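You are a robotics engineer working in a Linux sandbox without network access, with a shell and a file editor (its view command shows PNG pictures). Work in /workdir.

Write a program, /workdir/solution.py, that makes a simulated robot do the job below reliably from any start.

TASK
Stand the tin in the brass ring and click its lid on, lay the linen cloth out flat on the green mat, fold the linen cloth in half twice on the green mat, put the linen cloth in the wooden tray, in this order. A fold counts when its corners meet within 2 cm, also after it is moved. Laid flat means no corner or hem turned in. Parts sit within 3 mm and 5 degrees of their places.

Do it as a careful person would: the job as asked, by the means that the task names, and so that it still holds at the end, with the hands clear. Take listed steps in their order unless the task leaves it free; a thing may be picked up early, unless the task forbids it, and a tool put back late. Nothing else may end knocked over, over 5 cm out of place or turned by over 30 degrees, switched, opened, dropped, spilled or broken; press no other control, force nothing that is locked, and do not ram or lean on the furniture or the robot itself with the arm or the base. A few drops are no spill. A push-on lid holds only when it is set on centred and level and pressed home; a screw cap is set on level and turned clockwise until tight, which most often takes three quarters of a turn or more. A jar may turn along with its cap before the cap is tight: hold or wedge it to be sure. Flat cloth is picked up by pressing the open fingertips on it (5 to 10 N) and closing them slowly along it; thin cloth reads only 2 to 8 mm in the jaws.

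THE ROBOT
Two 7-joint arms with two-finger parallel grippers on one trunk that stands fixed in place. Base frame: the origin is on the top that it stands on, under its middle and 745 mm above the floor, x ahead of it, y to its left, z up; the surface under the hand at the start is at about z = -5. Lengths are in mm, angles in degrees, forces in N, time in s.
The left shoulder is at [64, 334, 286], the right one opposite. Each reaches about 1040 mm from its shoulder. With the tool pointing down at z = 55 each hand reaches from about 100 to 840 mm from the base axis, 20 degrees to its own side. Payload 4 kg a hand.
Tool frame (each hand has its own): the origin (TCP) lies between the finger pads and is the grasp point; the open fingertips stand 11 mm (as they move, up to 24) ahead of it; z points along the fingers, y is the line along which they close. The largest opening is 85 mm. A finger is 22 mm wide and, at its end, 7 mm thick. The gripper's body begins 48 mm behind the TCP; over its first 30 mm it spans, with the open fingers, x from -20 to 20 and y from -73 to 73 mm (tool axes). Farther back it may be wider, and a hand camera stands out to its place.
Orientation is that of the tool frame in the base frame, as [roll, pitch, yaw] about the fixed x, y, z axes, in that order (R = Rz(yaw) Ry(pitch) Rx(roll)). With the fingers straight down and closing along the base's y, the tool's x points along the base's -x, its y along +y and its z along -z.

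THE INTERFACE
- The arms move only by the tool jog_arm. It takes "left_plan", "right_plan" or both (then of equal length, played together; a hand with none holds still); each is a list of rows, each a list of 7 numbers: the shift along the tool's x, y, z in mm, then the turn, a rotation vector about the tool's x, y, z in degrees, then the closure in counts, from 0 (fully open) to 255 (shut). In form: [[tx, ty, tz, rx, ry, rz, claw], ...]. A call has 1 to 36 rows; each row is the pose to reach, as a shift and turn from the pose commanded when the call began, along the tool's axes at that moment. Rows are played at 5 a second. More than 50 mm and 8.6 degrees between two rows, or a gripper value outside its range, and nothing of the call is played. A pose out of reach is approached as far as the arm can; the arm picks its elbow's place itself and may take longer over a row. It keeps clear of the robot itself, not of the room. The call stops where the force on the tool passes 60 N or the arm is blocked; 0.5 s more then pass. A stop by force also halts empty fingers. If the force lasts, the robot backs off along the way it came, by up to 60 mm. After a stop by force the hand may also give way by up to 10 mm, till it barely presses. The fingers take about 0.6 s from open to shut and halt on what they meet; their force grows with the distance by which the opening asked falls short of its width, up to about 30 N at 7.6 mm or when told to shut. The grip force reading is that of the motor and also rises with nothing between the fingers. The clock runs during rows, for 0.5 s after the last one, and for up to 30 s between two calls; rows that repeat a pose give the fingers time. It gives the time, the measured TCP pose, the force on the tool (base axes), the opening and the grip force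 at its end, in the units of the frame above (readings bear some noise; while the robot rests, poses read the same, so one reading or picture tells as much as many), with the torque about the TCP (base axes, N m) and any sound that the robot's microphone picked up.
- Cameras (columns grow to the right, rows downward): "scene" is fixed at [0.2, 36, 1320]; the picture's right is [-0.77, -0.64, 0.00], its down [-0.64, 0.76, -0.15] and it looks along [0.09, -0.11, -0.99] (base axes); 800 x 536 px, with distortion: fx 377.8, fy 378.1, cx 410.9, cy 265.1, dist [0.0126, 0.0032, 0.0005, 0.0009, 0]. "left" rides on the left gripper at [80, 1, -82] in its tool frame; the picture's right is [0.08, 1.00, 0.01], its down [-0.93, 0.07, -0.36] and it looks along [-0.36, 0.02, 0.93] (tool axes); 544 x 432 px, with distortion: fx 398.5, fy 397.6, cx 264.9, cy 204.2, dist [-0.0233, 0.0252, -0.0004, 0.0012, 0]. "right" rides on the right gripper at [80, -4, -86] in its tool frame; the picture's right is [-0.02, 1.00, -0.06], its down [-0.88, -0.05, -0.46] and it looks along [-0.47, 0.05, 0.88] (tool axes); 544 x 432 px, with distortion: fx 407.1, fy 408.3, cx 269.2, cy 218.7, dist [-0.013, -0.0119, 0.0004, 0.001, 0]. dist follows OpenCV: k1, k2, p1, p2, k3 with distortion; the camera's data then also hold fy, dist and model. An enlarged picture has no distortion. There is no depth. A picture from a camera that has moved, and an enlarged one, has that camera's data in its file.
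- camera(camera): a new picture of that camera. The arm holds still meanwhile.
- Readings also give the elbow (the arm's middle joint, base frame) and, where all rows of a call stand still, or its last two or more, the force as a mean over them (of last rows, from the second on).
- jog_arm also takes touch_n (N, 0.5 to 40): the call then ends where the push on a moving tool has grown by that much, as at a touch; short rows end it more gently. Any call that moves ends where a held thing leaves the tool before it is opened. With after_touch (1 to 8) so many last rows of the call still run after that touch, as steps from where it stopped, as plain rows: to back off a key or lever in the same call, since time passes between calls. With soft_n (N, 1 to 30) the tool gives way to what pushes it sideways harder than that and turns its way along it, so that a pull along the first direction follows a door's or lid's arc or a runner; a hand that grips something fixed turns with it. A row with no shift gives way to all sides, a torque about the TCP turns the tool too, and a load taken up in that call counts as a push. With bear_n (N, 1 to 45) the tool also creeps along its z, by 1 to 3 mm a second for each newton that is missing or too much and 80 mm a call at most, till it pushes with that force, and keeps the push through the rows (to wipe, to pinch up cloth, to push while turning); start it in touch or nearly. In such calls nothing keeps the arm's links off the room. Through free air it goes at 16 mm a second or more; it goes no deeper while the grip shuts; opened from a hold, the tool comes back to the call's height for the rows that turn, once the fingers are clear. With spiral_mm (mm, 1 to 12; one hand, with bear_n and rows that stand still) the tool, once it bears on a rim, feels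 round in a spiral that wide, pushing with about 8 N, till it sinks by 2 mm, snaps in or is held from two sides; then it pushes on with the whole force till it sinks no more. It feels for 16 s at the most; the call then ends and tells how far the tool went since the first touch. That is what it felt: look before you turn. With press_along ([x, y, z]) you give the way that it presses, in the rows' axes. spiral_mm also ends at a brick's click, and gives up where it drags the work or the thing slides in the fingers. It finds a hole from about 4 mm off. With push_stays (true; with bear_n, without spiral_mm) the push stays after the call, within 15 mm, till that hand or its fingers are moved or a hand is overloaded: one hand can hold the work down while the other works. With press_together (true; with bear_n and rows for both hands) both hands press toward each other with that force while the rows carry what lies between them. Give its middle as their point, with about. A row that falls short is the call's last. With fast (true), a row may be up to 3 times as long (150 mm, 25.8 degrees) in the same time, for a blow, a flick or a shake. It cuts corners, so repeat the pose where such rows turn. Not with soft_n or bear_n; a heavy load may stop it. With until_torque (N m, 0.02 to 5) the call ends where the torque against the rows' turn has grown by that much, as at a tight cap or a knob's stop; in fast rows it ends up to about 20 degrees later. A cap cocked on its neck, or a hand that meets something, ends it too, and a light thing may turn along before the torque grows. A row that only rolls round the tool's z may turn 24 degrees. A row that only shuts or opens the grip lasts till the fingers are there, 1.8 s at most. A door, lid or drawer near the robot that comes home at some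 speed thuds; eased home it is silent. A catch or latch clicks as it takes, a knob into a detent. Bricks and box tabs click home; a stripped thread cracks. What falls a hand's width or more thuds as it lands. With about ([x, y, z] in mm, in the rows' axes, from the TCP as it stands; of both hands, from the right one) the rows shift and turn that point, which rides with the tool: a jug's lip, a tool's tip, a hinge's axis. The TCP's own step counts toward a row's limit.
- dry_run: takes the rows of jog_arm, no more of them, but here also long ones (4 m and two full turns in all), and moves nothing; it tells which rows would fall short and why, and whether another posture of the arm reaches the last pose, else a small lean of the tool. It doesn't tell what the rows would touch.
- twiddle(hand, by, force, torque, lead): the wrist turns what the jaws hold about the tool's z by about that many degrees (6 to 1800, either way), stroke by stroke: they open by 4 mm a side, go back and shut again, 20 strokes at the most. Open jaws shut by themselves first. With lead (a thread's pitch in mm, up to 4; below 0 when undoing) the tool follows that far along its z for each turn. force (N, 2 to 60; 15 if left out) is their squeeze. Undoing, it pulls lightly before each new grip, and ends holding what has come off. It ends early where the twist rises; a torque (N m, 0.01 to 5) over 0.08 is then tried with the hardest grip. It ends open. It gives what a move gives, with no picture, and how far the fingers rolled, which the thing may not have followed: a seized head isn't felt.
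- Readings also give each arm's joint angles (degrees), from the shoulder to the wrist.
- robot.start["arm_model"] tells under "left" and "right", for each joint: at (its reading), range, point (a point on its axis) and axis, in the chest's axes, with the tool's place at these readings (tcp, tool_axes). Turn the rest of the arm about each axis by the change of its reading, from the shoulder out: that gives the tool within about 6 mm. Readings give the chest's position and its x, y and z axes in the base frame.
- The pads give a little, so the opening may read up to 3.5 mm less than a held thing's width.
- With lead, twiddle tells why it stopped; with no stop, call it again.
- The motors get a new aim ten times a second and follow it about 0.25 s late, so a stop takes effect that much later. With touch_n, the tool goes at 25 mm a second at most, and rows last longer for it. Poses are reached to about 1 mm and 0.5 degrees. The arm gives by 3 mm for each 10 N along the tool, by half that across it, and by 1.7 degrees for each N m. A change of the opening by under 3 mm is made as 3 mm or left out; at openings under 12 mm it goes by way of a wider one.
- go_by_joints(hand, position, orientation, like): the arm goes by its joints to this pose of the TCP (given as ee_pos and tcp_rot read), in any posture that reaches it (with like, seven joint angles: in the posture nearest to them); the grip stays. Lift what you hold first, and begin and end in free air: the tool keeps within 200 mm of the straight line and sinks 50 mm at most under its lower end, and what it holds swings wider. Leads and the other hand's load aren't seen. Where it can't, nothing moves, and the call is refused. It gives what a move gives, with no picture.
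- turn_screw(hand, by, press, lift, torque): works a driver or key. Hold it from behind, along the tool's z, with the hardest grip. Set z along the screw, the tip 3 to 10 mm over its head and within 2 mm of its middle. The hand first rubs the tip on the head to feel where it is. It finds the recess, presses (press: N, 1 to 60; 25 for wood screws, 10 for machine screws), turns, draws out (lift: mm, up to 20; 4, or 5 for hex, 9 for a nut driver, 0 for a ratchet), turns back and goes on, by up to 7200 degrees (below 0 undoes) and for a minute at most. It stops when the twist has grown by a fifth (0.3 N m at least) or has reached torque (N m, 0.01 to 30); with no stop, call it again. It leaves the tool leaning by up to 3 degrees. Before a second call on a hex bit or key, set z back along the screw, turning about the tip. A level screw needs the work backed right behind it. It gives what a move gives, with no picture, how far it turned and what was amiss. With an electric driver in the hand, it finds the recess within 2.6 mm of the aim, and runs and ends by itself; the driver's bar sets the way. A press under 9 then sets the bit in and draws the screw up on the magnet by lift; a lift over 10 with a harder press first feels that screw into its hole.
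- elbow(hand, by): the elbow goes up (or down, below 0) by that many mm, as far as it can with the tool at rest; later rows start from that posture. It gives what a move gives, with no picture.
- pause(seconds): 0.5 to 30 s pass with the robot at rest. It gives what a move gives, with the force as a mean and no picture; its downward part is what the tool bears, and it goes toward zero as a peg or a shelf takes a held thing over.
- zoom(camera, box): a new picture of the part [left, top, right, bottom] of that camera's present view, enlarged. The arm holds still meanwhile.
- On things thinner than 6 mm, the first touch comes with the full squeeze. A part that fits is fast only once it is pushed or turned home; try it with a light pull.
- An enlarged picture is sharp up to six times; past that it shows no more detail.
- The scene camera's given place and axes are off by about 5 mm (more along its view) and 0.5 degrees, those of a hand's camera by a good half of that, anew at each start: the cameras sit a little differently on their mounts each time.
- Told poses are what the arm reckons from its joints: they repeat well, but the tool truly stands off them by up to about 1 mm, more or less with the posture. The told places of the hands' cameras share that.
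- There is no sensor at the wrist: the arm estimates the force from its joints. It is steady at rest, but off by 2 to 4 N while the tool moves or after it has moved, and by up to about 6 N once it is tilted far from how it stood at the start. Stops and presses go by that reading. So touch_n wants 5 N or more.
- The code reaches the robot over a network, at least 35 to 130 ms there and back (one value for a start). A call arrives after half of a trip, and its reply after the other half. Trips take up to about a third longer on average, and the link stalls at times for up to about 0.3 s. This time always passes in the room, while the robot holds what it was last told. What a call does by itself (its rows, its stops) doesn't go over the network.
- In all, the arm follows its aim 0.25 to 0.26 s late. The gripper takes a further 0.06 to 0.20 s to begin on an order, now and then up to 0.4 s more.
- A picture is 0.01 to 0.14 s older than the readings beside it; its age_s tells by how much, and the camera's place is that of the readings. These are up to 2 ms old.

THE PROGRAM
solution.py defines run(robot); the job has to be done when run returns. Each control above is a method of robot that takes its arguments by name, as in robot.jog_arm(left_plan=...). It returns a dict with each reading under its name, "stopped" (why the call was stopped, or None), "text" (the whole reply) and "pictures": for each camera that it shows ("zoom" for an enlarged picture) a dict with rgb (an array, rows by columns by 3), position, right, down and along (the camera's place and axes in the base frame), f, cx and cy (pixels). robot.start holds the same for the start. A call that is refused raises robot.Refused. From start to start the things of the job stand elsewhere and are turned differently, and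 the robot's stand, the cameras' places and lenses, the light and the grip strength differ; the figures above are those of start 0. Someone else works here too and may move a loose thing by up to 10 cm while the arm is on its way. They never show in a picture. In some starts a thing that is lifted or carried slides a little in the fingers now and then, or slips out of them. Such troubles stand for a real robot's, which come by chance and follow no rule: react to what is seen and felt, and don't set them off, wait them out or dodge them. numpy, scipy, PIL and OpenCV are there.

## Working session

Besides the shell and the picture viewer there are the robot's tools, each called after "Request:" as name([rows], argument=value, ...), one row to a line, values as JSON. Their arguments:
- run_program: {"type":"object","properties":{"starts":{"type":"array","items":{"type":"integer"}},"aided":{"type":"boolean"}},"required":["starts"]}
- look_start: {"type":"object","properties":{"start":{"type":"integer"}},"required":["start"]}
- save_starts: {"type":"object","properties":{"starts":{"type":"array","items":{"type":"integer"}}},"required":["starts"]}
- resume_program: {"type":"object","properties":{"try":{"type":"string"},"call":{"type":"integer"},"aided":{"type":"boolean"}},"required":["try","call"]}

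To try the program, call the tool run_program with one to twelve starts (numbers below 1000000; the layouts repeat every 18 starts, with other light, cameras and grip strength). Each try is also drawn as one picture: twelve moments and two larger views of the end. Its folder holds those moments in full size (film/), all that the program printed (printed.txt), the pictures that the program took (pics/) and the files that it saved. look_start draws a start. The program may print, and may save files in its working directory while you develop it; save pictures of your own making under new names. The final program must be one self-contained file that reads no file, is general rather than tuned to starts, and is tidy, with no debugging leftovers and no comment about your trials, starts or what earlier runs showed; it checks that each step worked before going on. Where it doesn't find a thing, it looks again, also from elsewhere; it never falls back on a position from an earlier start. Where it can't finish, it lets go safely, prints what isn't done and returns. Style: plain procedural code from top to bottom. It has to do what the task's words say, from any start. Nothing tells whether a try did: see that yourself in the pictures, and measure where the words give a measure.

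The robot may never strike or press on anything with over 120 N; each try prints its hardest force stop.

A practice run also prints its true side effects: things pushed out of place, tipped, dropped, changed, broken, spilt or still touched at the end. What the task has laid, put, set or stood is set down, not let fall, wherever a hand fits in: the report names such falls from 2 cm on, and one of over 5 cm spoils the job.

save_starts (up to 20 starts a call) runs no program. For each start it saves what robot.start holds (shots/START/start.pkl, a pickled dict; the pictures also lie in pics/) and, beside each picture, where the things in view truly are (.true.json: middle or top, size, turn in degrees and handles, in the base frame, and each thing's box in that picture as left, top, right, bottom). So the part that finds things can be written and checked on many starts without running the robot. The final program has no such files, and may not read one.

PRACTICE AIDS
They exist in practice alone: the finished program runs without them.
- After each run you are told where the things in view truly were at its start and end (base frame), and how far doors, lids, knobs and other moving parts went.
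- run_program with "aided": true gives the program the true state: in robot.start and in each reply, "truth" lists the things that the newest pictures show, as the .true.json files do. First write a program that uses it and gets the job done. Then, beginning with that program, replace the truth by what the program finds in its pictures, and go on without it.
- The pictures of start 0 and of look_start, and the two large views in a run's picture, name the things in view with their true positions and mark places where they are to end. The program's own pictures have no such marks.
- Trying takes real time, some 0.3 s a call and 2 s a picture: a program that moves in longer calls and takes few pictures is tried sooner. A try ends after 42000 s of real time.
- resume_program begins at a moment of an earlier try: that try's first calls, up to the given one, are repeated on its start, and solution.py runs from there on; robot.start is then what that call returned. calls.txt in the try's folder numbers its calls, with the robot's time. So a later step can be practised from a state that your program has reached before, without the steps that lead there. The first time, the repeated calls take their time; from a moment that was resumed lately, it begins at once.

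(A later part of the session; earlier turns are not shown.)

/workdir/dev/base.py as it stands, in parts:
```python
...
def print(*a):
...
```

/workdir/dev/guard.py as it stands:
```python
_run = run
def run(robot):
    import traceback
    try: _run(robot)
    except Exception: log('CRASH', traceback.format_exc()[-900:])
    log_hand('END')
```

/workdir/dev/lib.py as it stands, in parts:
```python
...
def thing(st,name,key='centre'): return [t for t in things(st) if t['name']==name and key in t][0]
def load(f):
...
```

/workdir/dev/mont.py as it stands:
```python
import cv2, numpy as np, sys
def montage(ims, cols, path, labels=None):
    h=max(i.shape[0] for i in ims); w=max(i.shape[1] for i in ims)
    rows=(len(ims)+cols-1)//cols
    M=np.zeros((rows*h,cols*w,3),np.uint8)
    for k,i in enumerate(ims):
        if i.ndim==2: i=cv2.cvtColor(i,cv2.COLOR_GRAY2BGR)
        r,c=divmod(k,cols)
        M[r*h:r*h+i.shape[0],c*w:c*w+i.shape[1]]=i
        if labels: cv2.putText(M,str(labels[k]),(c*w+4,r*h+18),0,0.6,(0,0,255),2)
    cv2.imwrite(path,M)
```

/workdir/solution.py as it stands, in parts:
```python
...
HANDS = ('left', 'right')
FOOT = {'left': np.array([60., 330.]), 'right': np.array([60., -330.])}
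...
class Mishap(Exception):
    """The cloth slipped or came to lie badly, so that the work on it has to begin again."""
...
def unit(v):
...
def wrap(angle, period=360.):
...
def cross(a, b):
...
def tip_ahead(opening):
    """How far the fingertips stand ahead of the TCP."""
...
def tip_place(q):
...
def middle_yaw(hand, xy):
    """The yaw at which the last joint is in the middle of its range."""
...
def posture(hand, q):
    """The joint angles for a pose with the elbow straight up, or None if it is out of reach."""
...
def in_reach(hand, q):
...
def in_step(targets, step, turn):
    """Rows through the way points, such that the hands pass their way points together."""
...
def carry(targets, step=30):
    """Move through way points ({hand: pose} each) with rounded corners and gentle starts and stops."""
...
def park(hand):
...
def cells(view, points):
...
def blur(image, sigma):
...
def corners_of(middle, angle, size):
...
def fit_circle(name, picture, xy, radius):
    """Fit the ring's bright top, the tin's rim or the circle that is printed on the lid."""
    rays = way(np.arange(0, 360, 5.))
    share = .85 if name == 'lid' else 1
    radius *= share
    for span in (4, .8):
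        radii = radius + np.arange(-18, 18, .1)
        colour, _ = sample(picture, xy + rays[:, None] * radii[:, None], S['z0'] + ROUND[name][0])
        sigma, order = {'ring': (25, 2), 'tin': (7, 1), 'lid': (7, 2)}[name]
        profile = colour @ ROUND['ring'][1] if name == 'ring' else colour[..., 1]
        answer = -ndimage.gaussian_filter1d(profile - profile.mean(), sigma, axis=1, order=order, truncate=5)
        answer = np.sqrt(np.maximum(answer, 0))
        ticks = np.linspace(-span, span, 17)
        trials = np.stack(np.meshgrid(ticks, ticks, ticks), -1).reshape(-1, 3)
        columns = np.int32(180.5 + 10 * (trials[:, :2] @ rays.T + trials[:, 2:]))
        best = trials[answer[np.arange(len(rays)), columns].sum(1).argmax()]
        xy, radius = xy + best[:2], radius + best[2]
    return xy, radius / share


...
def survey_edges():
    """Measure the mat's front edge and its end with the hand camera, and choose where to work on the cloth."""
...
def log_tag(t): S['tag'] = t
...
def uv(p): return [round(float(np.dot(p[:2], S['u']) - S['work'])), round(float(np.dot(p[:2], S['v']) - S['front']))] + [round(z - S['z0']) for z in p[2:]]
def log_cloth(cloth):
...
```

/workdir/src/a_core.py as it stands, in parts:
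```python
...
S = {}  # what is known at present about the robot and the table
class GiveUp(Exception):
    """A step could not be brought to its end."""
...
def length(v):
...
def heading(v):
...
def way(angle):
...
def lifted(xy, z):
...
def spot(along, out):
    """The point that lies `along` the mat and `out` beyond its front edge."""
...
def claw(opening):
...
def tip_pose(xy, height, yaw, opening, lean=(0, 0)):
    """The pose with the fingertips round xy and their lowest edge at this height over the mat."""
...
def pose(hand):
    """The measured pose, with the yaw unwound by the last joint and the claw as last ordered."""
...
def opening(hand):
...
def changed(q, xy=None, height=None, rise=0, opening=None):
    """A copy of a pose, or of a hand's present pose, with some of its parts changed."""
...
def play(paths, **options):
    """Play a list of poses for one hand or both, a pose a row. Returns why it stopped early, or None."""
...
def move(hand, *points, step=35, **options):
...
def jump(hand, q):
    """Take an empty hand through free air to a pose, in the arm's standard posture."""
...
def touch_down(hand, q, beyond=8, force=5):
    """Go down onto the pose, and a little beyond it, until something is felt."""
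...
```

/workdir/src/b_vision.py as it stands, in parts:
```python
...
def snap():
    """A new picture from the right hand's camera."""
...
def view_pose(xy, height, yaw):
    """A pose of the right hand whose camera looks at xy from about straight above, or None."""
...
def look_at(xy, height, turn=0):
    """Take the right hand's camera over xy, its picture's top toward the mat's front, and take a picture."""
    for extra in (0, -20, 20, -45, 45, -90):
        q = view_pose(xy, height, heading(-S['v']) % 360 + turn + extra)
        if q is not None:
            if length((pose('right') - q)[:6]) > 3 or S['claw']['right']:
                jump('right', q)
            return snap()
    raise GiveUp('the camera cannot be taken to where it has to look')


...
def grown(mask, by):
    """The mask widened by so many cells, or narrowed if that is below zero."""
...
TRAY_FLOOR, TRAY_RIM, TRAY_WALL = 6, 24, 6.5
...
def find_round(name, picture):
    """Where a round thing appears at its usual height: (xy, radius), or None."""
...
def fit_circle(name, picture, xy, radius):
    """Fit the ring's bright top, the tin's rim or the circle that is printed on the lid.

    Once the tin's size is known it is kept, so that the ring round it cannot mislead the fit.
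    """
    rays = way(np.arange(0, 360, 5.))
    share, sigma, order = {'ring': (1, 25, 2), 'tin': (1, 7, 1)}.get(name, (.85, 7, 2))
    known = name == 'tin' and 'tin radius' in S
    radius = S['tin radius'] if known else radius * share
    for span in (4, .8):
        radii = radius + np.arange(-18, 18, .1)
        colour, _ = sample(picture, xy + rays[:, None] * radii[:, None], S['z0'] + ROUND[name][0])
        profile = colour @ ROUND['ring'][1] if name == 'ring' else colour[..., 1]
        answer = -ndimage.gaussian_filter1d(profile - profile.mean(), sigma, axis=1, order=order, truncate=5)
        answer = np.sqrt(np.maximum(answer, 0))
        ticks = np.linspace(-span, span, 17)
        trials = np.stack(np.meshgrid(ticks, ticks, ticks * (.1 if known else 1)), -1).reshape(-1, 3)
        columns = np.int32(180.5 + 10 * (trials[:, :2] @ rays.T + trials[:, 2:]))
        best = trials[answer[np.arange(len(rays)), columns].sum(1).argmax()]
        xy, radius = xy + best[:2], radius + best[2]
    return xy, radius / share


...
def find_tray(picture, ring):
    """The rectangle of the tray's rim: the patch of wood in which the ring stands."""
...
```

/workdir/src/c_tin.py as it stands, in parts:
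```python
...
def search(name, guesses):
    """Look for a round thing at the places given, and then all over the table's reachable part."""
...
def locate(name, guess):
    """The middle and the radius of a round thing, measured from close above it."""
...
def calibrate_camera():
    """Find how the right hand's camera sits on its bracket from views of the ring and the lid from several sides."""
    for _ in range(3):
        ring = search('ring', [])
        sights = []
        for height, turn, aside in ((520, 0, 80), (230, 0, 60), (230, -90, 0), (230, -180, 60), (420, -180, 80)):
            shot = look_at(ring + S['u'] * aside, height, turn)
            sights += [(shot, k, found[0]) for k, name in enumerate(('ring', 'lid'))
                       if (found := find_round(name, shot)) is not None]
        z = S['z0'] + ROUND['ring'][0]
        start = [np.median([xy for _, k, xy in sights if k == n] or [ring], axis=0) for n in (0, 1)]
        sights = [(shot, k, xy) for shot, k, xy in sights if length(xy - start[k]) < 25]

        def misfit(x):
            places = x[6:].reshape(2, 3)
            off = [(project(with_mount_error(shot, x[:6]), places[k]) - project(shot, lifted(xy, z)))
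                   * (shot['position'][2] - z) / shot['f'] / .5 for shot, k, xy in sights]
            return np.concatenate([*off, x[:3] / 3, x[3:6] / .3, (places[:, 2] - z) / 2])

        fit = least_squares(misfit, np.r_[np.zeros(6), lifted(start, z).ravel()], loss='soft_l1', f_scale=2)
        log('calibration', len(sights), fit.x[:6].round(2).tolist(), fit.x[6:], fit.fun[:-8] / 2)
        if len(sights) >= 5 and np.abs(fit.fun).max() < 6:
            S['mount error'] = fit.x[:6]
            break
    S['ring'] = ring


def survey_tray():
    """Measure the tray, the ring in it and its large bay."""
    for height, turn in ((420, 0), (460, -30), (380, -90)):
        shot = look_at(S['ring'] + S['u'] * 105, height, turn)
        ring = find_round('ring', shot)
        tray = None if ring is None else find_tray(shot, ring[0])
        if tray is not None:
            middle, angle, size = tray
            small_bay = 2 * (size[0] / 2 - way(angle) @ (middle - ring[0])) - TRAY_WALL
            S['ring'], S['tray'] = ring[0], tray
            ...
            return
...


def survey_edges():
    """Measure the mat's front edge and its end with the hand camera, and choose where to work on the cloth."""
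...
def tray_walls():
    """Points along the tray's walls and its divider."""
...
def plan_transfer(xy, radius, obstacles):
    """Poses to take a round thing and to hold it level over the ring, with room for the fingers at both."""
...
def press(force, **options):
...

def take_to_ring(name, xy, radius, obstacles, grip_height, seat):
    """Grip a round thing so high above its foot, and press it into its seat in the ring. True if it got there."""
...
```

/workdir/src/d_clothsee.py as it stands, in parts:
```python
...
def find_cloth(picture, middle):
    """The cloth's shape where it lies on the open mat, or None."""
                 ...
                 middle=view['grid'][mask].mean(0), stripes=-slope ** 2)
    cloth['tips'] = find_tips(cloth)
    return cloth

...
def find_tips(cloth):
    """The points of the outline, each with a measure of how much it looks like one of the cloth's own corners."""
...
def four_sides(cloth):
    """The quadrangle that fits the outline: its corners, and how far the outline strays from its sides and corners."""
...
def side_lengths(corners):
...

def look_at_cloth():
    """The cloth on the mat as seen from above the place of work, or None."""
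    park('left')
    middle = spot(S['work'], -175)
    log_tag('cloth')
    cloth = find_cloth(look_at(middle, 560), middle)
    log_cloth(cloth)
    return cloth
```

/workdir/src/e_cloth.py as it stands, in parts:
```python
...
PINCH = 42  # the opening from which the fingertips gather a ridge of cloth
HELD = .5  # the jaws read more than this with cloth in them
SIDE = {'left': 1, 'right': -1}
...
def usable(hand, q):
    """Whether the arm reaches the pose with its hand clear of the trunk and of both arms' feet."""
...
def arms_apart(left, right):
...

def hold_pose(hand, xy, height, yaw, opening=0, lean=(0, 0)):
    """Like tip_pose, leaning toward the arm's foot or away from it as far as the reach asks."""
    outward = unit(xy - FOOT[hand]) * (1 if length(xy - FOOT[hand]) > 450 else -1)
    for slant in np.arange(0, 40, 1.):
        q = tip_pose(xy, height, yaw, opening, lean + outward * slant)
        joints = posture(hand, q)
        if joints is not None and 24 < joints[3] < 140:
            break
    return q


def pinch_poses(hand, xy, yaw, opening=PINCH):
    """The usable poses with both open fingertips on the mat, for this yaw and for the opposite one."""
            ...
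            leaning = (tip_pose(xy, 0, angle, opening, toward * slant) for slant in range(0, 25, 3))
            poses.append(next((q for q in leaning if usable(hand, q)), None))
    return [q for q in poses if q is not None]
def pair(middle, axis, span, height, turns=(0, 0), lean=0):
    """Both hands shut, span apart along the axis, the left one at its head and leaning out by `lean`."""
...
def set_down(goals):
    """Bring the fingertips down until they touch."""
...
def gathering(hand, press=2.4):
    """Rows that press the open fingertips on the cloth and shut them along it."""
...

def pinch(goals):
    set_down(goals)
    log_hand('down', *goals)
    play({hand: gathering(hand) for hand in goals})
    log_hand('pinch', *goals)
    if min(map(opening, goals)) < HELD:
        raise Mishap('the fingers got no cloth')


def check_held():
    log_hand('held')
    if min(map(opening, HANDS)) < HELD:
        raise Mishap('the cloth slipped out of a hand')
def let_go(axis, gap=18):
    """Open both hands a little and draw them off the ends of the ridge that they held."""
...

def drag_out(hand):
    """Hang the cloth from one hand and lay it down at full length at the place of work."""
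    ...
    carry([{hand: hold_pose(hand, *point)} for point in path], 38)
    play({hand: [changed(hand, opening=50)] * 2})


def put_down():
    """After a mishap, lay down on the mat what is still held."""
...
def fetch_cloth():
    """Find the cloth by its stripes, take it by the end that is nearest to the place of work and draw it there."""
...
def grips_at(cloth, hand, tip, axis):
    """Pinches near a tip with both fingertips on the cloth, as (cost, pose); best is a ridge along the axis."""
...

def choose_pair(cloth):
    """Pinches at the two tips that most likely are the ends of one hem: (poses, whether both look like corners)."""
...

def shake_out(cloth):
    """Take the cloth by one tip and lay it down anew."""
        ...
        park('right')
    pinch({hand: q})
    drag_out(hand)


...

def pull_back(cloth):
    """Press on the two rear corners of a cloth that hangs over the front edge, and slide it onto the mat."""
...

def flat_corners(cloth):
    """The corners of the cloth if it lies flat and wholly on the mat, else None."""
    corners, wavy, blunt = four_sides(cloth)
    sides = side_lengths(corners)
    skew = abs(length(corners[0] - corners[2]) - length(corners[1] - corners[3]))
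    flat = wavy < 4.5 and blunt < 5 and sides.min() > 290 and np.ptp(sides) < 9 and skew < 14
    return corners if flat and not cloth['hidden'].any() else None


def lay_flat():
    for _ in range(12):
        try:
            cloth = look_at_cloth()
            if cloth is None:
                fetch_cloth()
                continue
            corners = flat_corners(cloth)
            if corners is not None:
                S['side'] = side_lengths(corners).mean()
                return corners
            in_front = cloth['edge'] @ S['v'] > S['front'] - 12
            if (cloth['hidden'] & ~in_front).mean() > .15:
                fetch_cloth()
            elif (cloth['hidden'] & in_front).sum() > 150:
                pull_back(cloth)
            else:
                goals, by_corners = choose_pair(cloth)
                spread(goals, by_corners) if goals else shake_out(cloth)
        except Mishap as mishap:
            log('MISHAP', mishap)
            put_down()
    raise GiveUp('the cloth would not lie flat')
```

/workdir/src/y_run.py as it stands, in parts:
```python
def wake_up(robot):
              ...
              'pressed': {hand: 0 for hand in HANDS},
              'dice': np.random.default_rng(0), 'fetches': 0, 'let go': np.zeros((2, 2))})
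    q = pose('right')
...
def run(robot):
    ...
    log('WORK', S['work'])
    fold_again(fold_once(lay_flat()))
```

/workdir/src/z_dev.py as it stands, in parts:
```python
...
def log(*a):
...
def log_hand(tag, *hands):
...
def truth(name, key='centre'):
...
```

```bash
cd /workdir; python3 - <<'E'
p='src/b_vision.py'; s=open(p).read()
s=s.replace('''    """Fit the ring's bright top, the tin's rim or the circle that is printed on the lid.

    Once the tin's size is known it is kept, so that the ring round it cannot mislead the fit.
    """
''','''    """Fit the ring's bright top, the tin's rim or the circle that is printed on the lid."""
''')
s=s.replace('''    known = name == 'tin' and 'tin radius' in S
    radius = S['tin radius'] if known else radius * share
''','''    radius *= share
''')
s=s.replace("ticks * (.1 if known else 1)","ticks")
s=s.replace('''    for extra in (0, -20, 20, -45, 45, -90):
        q = view_pose(xy, height, heading(-S['v']) % 360 + turn + extra)
        if q is not None:''','''    for extra in (0, -20, 20, -45, 45, -90):
        q = view_pose(xy, height, heading(-S['v']) % 360 + turn + extra)
        if q is not None:''')
open(p,'w').write(s)

p='src/c_tin.py'; s=open(p).read()
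s=s.replace("loss='soft_l1', f_scale=2)","loss='cauchy', f_scale=2)")
s=s.replace("np.abs(fit.fun).max() < 6","np.percentile(np.abs(fit.fun), 90) < 4")
s=s.replace('''        fit = least_squares(misfit, np.r_[np.zeros(6), lifted(start, z).ravel()], loss='cauchy', f_scale=2)
''','''        fit = least_squares(misfit, np.r_[np.zeros(6), lifted(start, z).ravel()], loss='soft_l1')
        fit = least_squares(misfit, fit.x, loss='cauchy', f_scale=2)
''')
a=s.index("def survey_tray()"); b=s.index("def survey_edges")
s=s[:a]+'''def survey_tray(mark):
    """Measure the tray and its large bay, going by the round thing that marks the ring's place."""
    for height, turn in ((420, 0), (460, -30), (380, -90), (420, 30), (500, 0)):
        shot = look_at(S['ring'] + S['u'] * 105, height, turn)
        ring = find_round(mark, shot)
        tray = None if ring is None else find_tray(shot, ring[0])
        if tray is not None:
            middle, angle, size = tray
            small_bay = 2 * (size[0] / 2 - way(angle) @ (middle - ring[0])) - TRAY_WALL
            S['ring'], S['tray'] = ring[0], tray
            S['bay'] = middle + way(angle) * small_bay / 2, angle, size - [small_bay, 0] - 2 * TRAY_WALL
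            log('bay', *S['bay'], truth('wooden tray', 'top'))
            return
        S['ring'] = search(mark, [S['ring']])
    raise GiveUp('the tray was not found')


'''+s[b:]
a=s.index("def take_to_ring")
s=s[:a]+'''def pick_round(name, xy, radius, plan, grip_height, floor):
    """Grip a round thing so high above its foot; where `floor` is None, feel for what it stands on."""
    gap, yaw, _, tilt = plan
    down = tip_pose(xy, floor or 0, yaw, gap, way(yaw) * tilt)
    jump('right', changed(down, rise=115, opening=85))
    move('right', changed(down, rise=55, opening=85))
    still = find_round(name, snap())
    if still is None or length(still[0] - xy) > 7:
        log('moved', still)
        return False
    if move('right', changed(down, rise=42), changed(down, rise=13), step=5, touch_n=12):
        return False
    if floor is None:
        touch_down('right', down)
        floor = pose('right')[2] - down[2]
    grip = tip_pose(xy, floor + grip_height, yaw, 2 * radius, way(yaw) * tilt)
    play({'right': [changed(grip, opening=w) for w in (gap, gap, 2 * radius + 6, 2 * radius, 2 * radius - 12)]})
    log_hand('gripped %.1f' % floor, 'right')
    return abs(opening('right') - 2 * radius) < 7


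def seat_round(radius, plan, grip_height, seat):
    """Carry the held thing to the ring and set it down there. True if it went down to its seat."""
    _, _, yaw, tilt = plan
    home = changed(tip_pose(S['ring'], seat + grip_height, yaw, 2 * radius, way(yaw) * tilt), opening=2 * radius - 12)
    over = changed(home, rise=max(TRAY_RIM + 8 - seat, 16))
    up = changed('right', rise=over[2] - pose('right')[2])
    if move('right', up, up, over, over, changed(home, rise=16), step=20):
        return False
    touch_down('right', home)
    log_hand('touched %.1f' % (pose('right')[2] - home[2]), 'right')
    if pose('right')[2] - home[2] > 4 and abs(opening('right') - 2 * radius) < 7:
        press(8, spiral_mm=7)
        log_hand('seated %.1f' % (pose('right')[2] - home[2]), 'right')
        S['ring'] = S['ring'] + (pose('right') - home)[:2]
    return pose('right')[2] - home[2] < 4 and abs(opening('right') - 2 * radius) < 7


def take_to_ring(name, xy, radius, obstacles, grip_height, seat):
    """Take a round thing to its seat in the ring. One that is there already is lifted and seated anew."""
    plan = plan_transfer(xy, radius, obstacles)
    log('take', name, *plan)
    floor = seat if length(xy - S['ring']) < 20 else None
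    seated = pick_round(name, xy, radius, plan, grip_height, floor) and seat_round(radius, plan, grip_height, seat)
    if S['claw']['right'] > claw(plan[0]) + 1:
        play({'right': [changed('right', opening=w) for w in (2 * radius + 4, plan[0], plan[0])]})
    return seated


def stand_tin_in_ring():
    xy, radius = locate('tin', search('tin', [S['tray'][0]]))
    for attempt in range(8):
        if length(xy - S['ring']) > 60:
            if attempt:
                survey_tray('ring')
            S['ring'] = locate('ring', S['ring'])[0]
        lid = search('lid', [S['tray'][0]])
        obstacles = np.vstack([tray_walls(), lid + way(np.arange(0, 360, 10)) * (radius + 2)])
        seated = take_to_ring('tin', xy, radius, obstacles, 15, TRAY_FLOOR)
        xy = locate('tin', S['ring'] if seated else xy)[0]
        if seated and length(xy - S['ring']) < 7:
            return
    raise GiveUp('the tin would not go into the ring')


def locate_lid(guess):
    """The lid as (name, middle, radius); the name tells whether it lies on the tin."""
    xy = search('lid', [guess])
    name = 'lid on the tin' if length(xy - S['ring']) < 20 else 'lid'
    return (name, *locate(name, xy))


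def press_lid_home(xy, radius, seat):
    """Press on the lid's middle with the shut fingertips, harder and harder. True once it clicks."""
    _, _, yaw, tilt = plan_transfer(xy, radius, tray_walls())
    top = tip_pose(xy, seat + 11, yaw, 0, way(yaw) * tilt)
    jump('right', changed(top, rise=80))
    move('right', changed(top, rise=18))
    touch_down('right', top)
    for force in (15, 30, 45):
        press(force)
        log_hand('pressed %.1f' % (pose('right')[2] - top[2]), 'right')
        if 'snap' in S['heard']:
            return True
    return False


def click_lid_on():
    S['heard'] = ''
    name, xy, radius = locate_lid(S['tray'][0])
    seat = TRAY_FLOOR + .79 * radius
    for attempt in range(8):
        if attempt and length(xy - S['ring']) > 60 and length(locate('tin', S['ring'])[0] - S['ring']) > 7:
            survey_tray('tin')
        seated = take_to_ring(name, xy, radius, tray_walls(), 1.5, seat)
        name, xy, _ = locate_lid(S['ring'])
        if seated and name == 'lid on the tin' and press_lid_home(xy, radius, seat):
            return
    raise GiveUp('the lid would not click on')


'''
open(p,'w').write(s)
E
grep -n "def jump" -A18 src/a_core.py | head -5; cd dev; cat > t9.py <<'E'
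import os; os.environ['QUIET']='1'
from lib import *
# stripe pitch vs true side
for f in ['023_start17/snap33','023_start10/snap33','023_start16/snap30','023_start3/snap31','023_start9/snap28','025_start14/snap01','025_start14/snap02','025_start14/snap03']:
    d=load('/workdir/runs/'+f+'.pkl'); c=find_cloth(d['pic'],spot(S['work'],-175))
    P=np.array(truth('linen cloth')['own_corners'])[:,:2]
    a=np.degrees(np.angle(c['stripes'].sum()))/2
    blue=c['colour'][...,2]-c['colour'][...,0]; m=grown(c['mask'],-6)
    b=(blue-blue[m].mean())[m]; g=c['grid'][m]
    best=max((abs((b*np.exp(2j*np.pi*(g@way(a+90+da))/p)).sum()),p,da) for p in np.arange(24,40,.2) for da in (-2,-1,0,1,2))
    print(f,side_lengths(P).round(),truth('linen cloth')['lies_open'],round(best[1],1),best[2],'area side',np.sqrt(c['mask'].sum()).round(), {k:v for k,v in truth('linen cloth').items() if k in('size',)})
E
python3 t9.py; python3 - <<'E'
from lib import *
print(thing(0,'linen cloth'))
print([thing(s,'linen cloth').get('size') for s in range(18)])
E
```

```text
215:def jump(hand, q):
216-    """Take an empty hand through free air to a pose, in the arm's standard posture."""
217-    joints = posture(hand, q)
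218-    if joints is None:
219-        raise GiveUp('a pose is out of the %s arm\'s reach' % hand)
023_start17/snap33 [336. 326. 301. 298.] 0.98 30.0 0 area side 333.0 {}
023_start10/snap33 [320. 317. 319. 312.] 0.91 29.2 1 area side 327.0 {}
023_start16/snap30 [267. 309. 234. 327.] 0.85 29.2 -2 area side 313.0 {}
023_start3/snap31 [315. 233. 321. 214.] 0.75 28.0 0 area side 294.0 {}
023_start9/snap28 [154. 300. 264. 321.] 0.73 28.8 -1 area side 291.0 {}
025_start14/snap01 [335. 327. 335. 335.] 0.99 30.0 0 area side 339.0 {}
025_start14/snap02 [334. 324. 334. 337.] 0.99 30.0 -1 area side 335.0 {}
025_start14/snap03 [326. 320. 326. 336.] 0.97 29.6 0 area side 331.0 {}
{'name': 'linen cloth', 'centre': [444.0, -433.0, 14.0], 'corners': [[529.0, -439.0, 21.0], [445.0, -303.0, 8.0], [310.0, -468.0, -1.0], [397.0, -560.0, 9.0]], 'top_z': 70.0, 'own_corners': [[457.0, -403.0, -5.0], [445.0, -303.0, 8.0], [365.0, -499.0, -5.0], [478.0, -511.0, -5.0]], 'lies_open': 0.28, 'box': [374, 122, 432, 174]}
[None, None, None, None, None, None, None, None, None, None, None, None, None, None, None, None, None, None]
```

```bash
cd /workdir; python3 - <<'E'
p='src/e_cloth.py'; s=open(p).read()
def swap(name, new, nxt):
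    global s
    a=s.index('def '+name+'('); b=s.index('def '+nxt+'(') if nxt else len(s)
    s=s[:a]+new.strip('\n')+'\n\n\n'+s[b:]
swap('hold_pose','''
def hold_pose(hand, xy, height, yaw, opening=0, lean=(0, 0)):
    """Like tip_pose, leaning toward the arm's foot or away from it as far as the reach asks."""
    outward = unit(xy - FOOT[hand])
    for slant in sorted(range(-25, 41), key=abs):
        q = tip_pose(xy, height, yaw, opening, lean + outward * slant)
        joints = posture(hand, q)
        if joints is not None and 24 < joints[3] < 140 and joints[5] < 111:
            break
    return q
''','pinch_poses')
s=s.replace("poses.append(next((q for q in leaning if usable(hand, q)), None))","poses.append(next((q for q in leaning if usable(hand, q) and in_reach(hand, changed(q, height=135))), None))")
swap('pinch','''
def pinch(goals):
    set_down(goals)
    log_hand('down', *goals)
    rows = {hand: gathering(hand) for hand in goals}
    play(rows)
    log_hand('pinch', *goals)
    if min(map(opening, goals)) < HELD:
        play({hand: rows[hand][::-1] for hand in goals})
        raise Mishap('the fingers got no cloth')
''','check_held')
swap('drag_out','''
def lift_off(hands=HANDS):
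    play({hand: [changed(hand, rise=up) for up in (0, 3, 20, 50, 80, 110)] for hand in hands})


def drag_out(hand):
    """Hang the cloth from one hand and lay it down at full length at the place of work."""
    q = pose(hand)
    low, high = (150, 290) if hand == 'right' else (20, 220)
    yaw = np.clip(q[3], low, high)
    path = [(tip_place(q), max(q[2] - S['z0'], 50), q[3]), (spot(S['work'] - 40, -190), max(q[2], 150), yaw)]
    path += [(spot(S['work'] + along, out), height, yaw) for along, out, height in
             ((60, -160, 460), (290, -130, 460), (220, -135, 400), (-90, -160, 60), (-135, -160, 16))]
    carry([{hand: hold_pose(hand, *point)} for point in path], 38)
    play({hand: [changed(hand, opening=50)] * 2})
''','put_down')
swap('choose_pair','''
def hem_likeness(cloth, a, b):
    """How far the outline between two tips runs straight, and along the stripes or across them (0 to 1)."""
    edge, count = cloth['edge'], len(cloth['edge'])
    run, first = min(((q['index'] - p['index']) % count, p['index']) for p, q in ((a, b), (b, a)))
    straight = np.clip((length(a['at'] - b['at']) / run - .8) / .15, 0, 1)
    return cloth['with the weave'][(first + np.arange(run)) % count].mean() * straight


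def can_spread(goals, turn):
    """Whether the wrists can turn far enough for the whole way over the front edge and back."""
    return all(abs(q[3] + turn - middle_yaw(hand, spot(S['work'] + SIDE[hand] * 155, out))) < 160
               for hand, q in goals.items() for out in (70, -310))


def choose_pair(cloth):
    """Pinches at the two tips that most likely are the ends of one hem: (poses, whether it looks like a whole hem)."""
    def trust(tip):
        return (.25 + .75 * tip['corner']) * (.1 if any(length(xy - tip['at']) < 75 for xy in S['crumpled']) else 1)

    pairs = []
    for a in cloth['tips']:
        for b in cloth['tips']:
            apart = length(a['at'] - b['at'])
            if apart > 190:
                hem = hem_likeness(cloth, a, b)
                whole = hem > .5 and 295 < apart < 365 and cloth['mask'].sum() > 55000
                score = (min(apart, 325) / 300 * (.5 + 1.5 * hem) + .9 * (trust(a) + trust(b))
                         - hem * max(apart - 360, 0) / 60 + .5 * whole * leads_inward(a['at'], b['at'], cloth['middle']))
                pairs.append((score + S['dice'].normal() * .05, whole, a, b))
    best = (-9, None, False)
    for score, whole, a, b in sorted(pairs, key=lambda entry: -entry[0]):
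        axis = heading(a['at'] - b['at'])
        turn = wrap(heading(S['u']) - axis)
        if score - .4 < best[0] or abs(turn) > 135:
            continue
        right_grips = grips_at(cloth, 'right', b, axis)
        for left_cost, left in grips_at(cloth, 'left', a, axis):
            for right_cost, right in right_grips:
                goals = {'left': left, 'right': right}
                twist = abs(left[3] + turn - 135) + abs(right[3] + turn - 190)
                total = score - left_cost - right_cost - abs(turn) / 500 - twist / 3000
                if total > best[0] and can_spread(goals, turn) and arms_apart(left, right):
                    best = total, goals, whole and max(abs(wrap(q[3] - axis, 180)) for q in (left, right)) < 5
                    log_pair = (round(score, 2), round(total, 2), uv(a['at']), uv(b['at']), a['corner'], b['corner'], turn, wrap(left[3] - axis, 180), wrap(right[3] - axis, 180))
    if best[1]: log('pair', *log_pair)  # dev
    return best[1:]


def leads_inward(left, right, body):
    """Whether the cloth's body is in front of the hands once they stand side by side along the mat."""
    return cross(left - right, body - right) < 0
''','shake_out')
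s=s.replace('''    pinch({hand: q})
    drag_out(hand)
''','''    pinch({hand: q})
    drag_out(hand)
''')
s=s.replace('''    play({hand: [changed(hand, opening=50)] * 2})
''','''    play({hand: [changed(hand, opening=50)] * 2})
    S['crumpled'] = []
''')
swap('spread','''
def held_span():
    return length(tip_place(pose('left')) - tip_place(pose('right')))


def hang(goals):
    """Lift the cloth by two pinches and draw it gently taut between them. Returns their span and the hands' turns."""
    def pull():
        return (np.array(S['reply']['right_ft_force']) - S['reply']['left_ft_force'])[:2] @ S['u']

    pinch(goals)
    left, right = tip_place(goals['left']), tip_place(goals['right'])
    middle, span, square = (left + right) / 2, length(left - right) - 8, heading(S['u'])
    axis = square - wrap(square - heading(left - right))
    turns = [goals[hand][3] - axis for hand in HANDS]
    air = spot(S['work'], -140)
    carry([pair(middle, axis, span, 40, turns)]
          + [pair(middle + (air - middle) * t, axis + (square - axis) * t, span, 130 + 210 * min(1, 1.5 * t), turns)
             for t in np.linspace(0, 1, 7)], 40)
    pulls = [pull()]
    while span < 400 and pulls[-1] < np.median(pulls[-6:-1] or pulls) + 4:
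        check_held()
        span += 8
        play(in_step([pair(air, square, span, 340, turns)], 20, 7))
        pulls.append(pull())
    check_held()
    log('pulls', np.array(pulls))
    return held_span() - 10, turns


def smooth_ridges():
    """Set the fingertips on the mat and open them toward the rear, which strokes the pinched ridges out."""
    rows = {}
    for hand in HANDS:
        touch_down(hand, changed(hand, rise=-8))
    for hand in HANDS:
        q = pose(hand)
        rows[hand] = [changed(q, q[:2] + w * (SIDE[hand] * S['u'] / 20 - S['v'] / 2), opening=w,
                              rise=tip_ahead(w) - tip_ahead(0) - 1.5) for w in (0, *np.linspace(13, PINCH + 3, 5))]
    play(rows)
    lift_off()


def lay_inward(span, turns, by_hem):
    """Let the cloth hang beyond the table's edge and draw it in over it, which wipes its trailing part flat."""
    square = heading(S['u'])
    along = max(S['work'], (corners_of(*S['tray']) @ S['u']).max() + span / 2 + 35)

    def at(out, height):
        return pair(spot(along, out), square, span, height, turns)

    last = next((out for out in range(-302, -150, 10) if all(usable(*entry) for entry in at(out, 8).items())), -150)
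    rest, height = at(last, 8), 55 if by_hem or span > 330 else 110
    for hand, q in rest.items():
        for level in pinch_poses(hand, tip_place(q) - S['v'] * PINCH / 2, q[3]):
            if by_hem and abs(level[3] - q[3]) < 1:
                rest[hand] = tip_pose(tip_place(q), 8, q[3], 0, level[4:6])
    carry([at(70, 330), at(70, height + 15), at(-100, height), at(last + 10, height), at(last - 2, 25), rest], 30)
    check_held()
    S['crumpled'] = [] if by_hem else [tip_place(q) for q in rest.values()]
    smooth_ridges() if by_hem else let_go(square, 36)


def lay_outward(span, turns):
    """Lay the cloth down toward the front and let go just past the table's edge, where the ridges fall out."""
    carry([pair(spot(S['work'], out), heading(S['u']), span, height, turns)
           for out, height in ((-305, 325), (-303, 300), (-235, 250), (-30, 45), (32, 14))], 26)
    S['crumpled'] = []
    let_go(heading(S['u']), 36)


def spread(cloth, goals, by_hem):
    """Hang the cloth from two points and lay it down. A held hem has to lead, or it would end folded back."""
    inward = leads_inward(tip_place(goals['left']), tip_place(goals['right']), cloth['middle'])
    span, turns = hang(goals)
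    by_hem = by_hem and 275 < span < 330
    log('span', span, ('I' if inward else 'O') if by_hem else 'g')
    if by_hem and not inward:
        lay_outward(span, turns)
    else:
        lay_inward(span, turns, by_hem)
''','pull_back')
swap('pull_back','''
def slide(places, shift, widen=0):
    """Press the shut fingertips on the cloth at these places ({hand: xy}) and shift it along the mat."""
    yaw = heading(S['u'])
    ends = {hand: hold_pose(hand, xy + shift + SIDE[hand] * S['u'] * widen, 0, yaw) for hand, xy in places.items()}
    begins = {hand: hold_pose(hand, xy, 115, yaw) for hand, xy in places.items()}
    leans = {hand: max(begins[hand][4:6], ends[hand][4:6], key=length) for hand in places}
    set_down({hand: tip_pose(xy, 0, yaw, 0, leans[hand]) for hand, xy in places.items()})
    play({hand: [changed(hand, rise=-1.5)] * 2 for hand in places})
    log_hand('pressing', *places)
    carry([{hand: changed(hand, pose(hand)[:2] + tip_place(ends[hand]) - xy, rise=-S['pressed'][hand])
            for hand, xy in places.items()}], 10)
    log_hand('slid', *places)
    lift_off(places)


def pull_back(cloth):
    """Slide a cloth that reaches over the front edge back onto the mat, by its rear corners if they are in order."""
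    inner = cloth['grid'][grown(cloth['mask'], -17)]
    out = inner @ S['v'] - S['front']
    if not S['crumpled'] and cloth['mask'].sum() > 55000:
        left, right = [inner[np.argmax(inner @ (SIDE[hand] * S['u'] - S['v']))] for hand in HANDS]
        shift = spot(S['work'], min(-334, out.min() - 10)) - (left + right) / 2
        if length(left - right) > 190 and out.min() + shift @ S['v'] > -365:
            log('pull back', uv(left), uv(right), shift @ S['v'])
            return slide({'left': left, 'right': right}, shift, 2)
    band = inner[out > out.max() - 25]
    left, right = band[np.argmax(band @ S['u'])], band[np.argmin(band @ S['u'])]
    log('pull in', uv(left), uv(right))
    slide({'left': left, 'right': right} if length(left - right) > 190 else {'right': band.mean(0)}, -110 * S['v'])
''','flat_corners')
swap('flat_corners','''
def flat_corners(cloth):
    """The corners of the cloth if it lies flat and wholly on the mat, else None."""
    corners, wavy, blunt = four_sides(cloth)
    sides = side_lengths(corners)
    skew = abs(length(corners[0] - corners[2]) - length(corners[1] - corners[3]))
    flat = wavy < 8 and blunt < 5.5 and sides.min() > 310 and np.ptp(sides) < 15 and skew < 20
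    return corners if flat and cloth['hidden'].sum() < 15 else None
''','lay_flat')
swap('lay_flat','''
def lay_flat():
    for _ in range(12):
        try:
            cloth = look_at_cloth()
            if cloth is None:
                fetch_cloth()
                continue
            corners = flat_corners(cloth)
            if corners is not None:
                S['side'] = side_lengths(corners).mean()
                return corners
            in_front = cloth['edge'] @ S['v'] > S['front'] - 12
            if (cloth['hidden'] & ~in_front).mean() > .15 and cloth['mask'].sum() < 55000:
                fetch_cloth()
            elif (cloth['hidden'] & in_front).sum() >= 15:
                pull_back(cloth)
            else:
                goals, by_hem = choose_pair(cloth)
                spread(cloth, goals, by_hem) if goals else shake_out(cloth)
        except Mishap as mishap:
            log('MISHAP', mishap)
            put_down()
    raise GiveUp('the cloth would not lie flat')
''',None)
s=s.replace("    log_hand('held')\n","")
open(p,'w').write(s)

p='src/d_clothsee.py'; s=open(p).read()
s=s.replace('''    cloth['tips'] = find_tips(cloth)
''','''    stripes = (blur(cloth['stripes'].real, 10) + 1j * blur(cloth['stripes'].imag, 10))[cells(view, edge)]
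    along = (np.roll(edge, -10, 0) - np.roll(edge, 10, 0)) @ [1, 1j]
    cloth['with the weave'] = np.exp(-(wrap(np.degrees(np.angle(along) - np.angle(stripes) / 2), 90) / 12) ** 2 / 2)
    cloth['tips'] = find_tips(cloth)
''')
swap('look_at_cloth','''
def look_at_cloth():
    """The cloth on the mat as seen from above the place of work, or None. If a part is out of view, look again."""
    park('left')
    log_tag('cloth')
    aim, best = spot(S['work'], -190), None
    for _ in range(2):
        cloth = find_cloth(look_at(aim, 570), spot(S['work'], -175))
        if cloth is None:
            break
        if best is None or cloth['hidden'].sum() < best['hidden'].sum():
            best = cloth
        unseen = ~grown(cloth['seen'], -9)[cells(cloth, cloth['edge'])]
        if not unseen.any():
            break
        aim = aim + unit(cloth['edge'][unseen].mean(0) - aim) * 50
    log_cloth(best)
    return best
''',None)
open(p,'w').write(s)

p='src/y_run.py'; s=open(p).read()
s=s.replace("'let go': np.zeros((2, 2))","'crumpled': []")
s=s.replace("""    survey_tray()
    survey_edges()""","""    survey_tray('ring')
    survey_edges()""").replace("    survey_tray()\n","    survey_tray('lid on the tin')\n")
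open(p,'w').write(s)
E
cat > dev/sum.sh <<'E'
for d in $(ls -d /workdir/runs/$1* | sort -t t -k4 -n); do echo -n "$(basename $d | sed 's/.*start//'): "; awk '/^CLOTH/{printf "%d ",$2*100+.5} /^span/{printf "(%d%s) ",$2,$3} /^MISHAP/{printf "[M:%s %s %s] ",$3,$4,$NF} /^pull back/{printf "PB "} /^pull in/{printf "PI "} /^fetch/{printf "F "} /^shake/{printf "SH "} /^FOLD/{printf "%s ",$1} /^NOTE/{$1="";printf "{%s } ",$0} /^TRAY/{printf "TRAY "} /^both layers l/{printf "w=%s ",$22} /out of reach/{printf "OOR "} /refused/{printf "REF "} /^seated/{printf "spiral "} /^moved/{printf "moved "} /left the tool/{printf "SLIP "} /^take/{printf "%s ",$2} /Error|GiveUp:|Mishap:/{printf "<<%s>> ",$0} /^END r/{printf "t=%d rt=%s",$4,$6}' $d/log.txt; echo; done
E
cat > dev/t10.py <<'E'
from lib import *
import time
for f in ['023_start17/snap33','023_start10/snap33','023_start16/snap30','023_start3/snap31','023_start9/snap28','023_start9/snap23','023_start16/snap26']:
    d=load('/workdir/runs/'+f+'.pkl'); S['crumpled']=[]; t=time.time(); c=find_cloth(d['pic'],spot(S['work'],-175))
    print(f); g=choose_pair(c); print(g[1],round(time.time()-t,1))
E
cd dev; python3 t10.py; cd ..; cat src/*.py dev/guard.py > solution.py; python3 -m pyflakes solution.py 2>/dev/null | head
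```

```text
023_start17/snap33
pair 3.69 3.01 [119, -19] [170, -353] 0.47 0.71 98.65 0.0 0.0
True 0.2
023_start10/snap33
pair 3.21 2.46 [164, -339] [-151, -337] 0.05 0.56 -0.37 0.0 0.0
True 0.3
023_start16/snap30
pair 3.24 2.74 [180, -57] [-154, -30] 0.55 0.53 -4.52 0.0 0.0
True 0.2
023_start3/snap31
pair 2.64 2.14 [170, -71] [-160, -68] 0.0 0.65 -0.51 0.0 0.0
True 0.2
023_start9/snap28
pair 3.24 2.72 [181, -220] [-110, -301] 0.0 0.71 15.49 0.0 0.0
True 0.2
023_start9/snap23
pair 1.98 1.49 [103, -101] [-146, -141] 0.71 0.06 9.24 0.0 0.0
False 0.2
023_start16/snap26
pair 1.59 0.8 [186, -22] [-31, -205] 0.0 0.0 40.19 0.0 0.0
False 0.2
```

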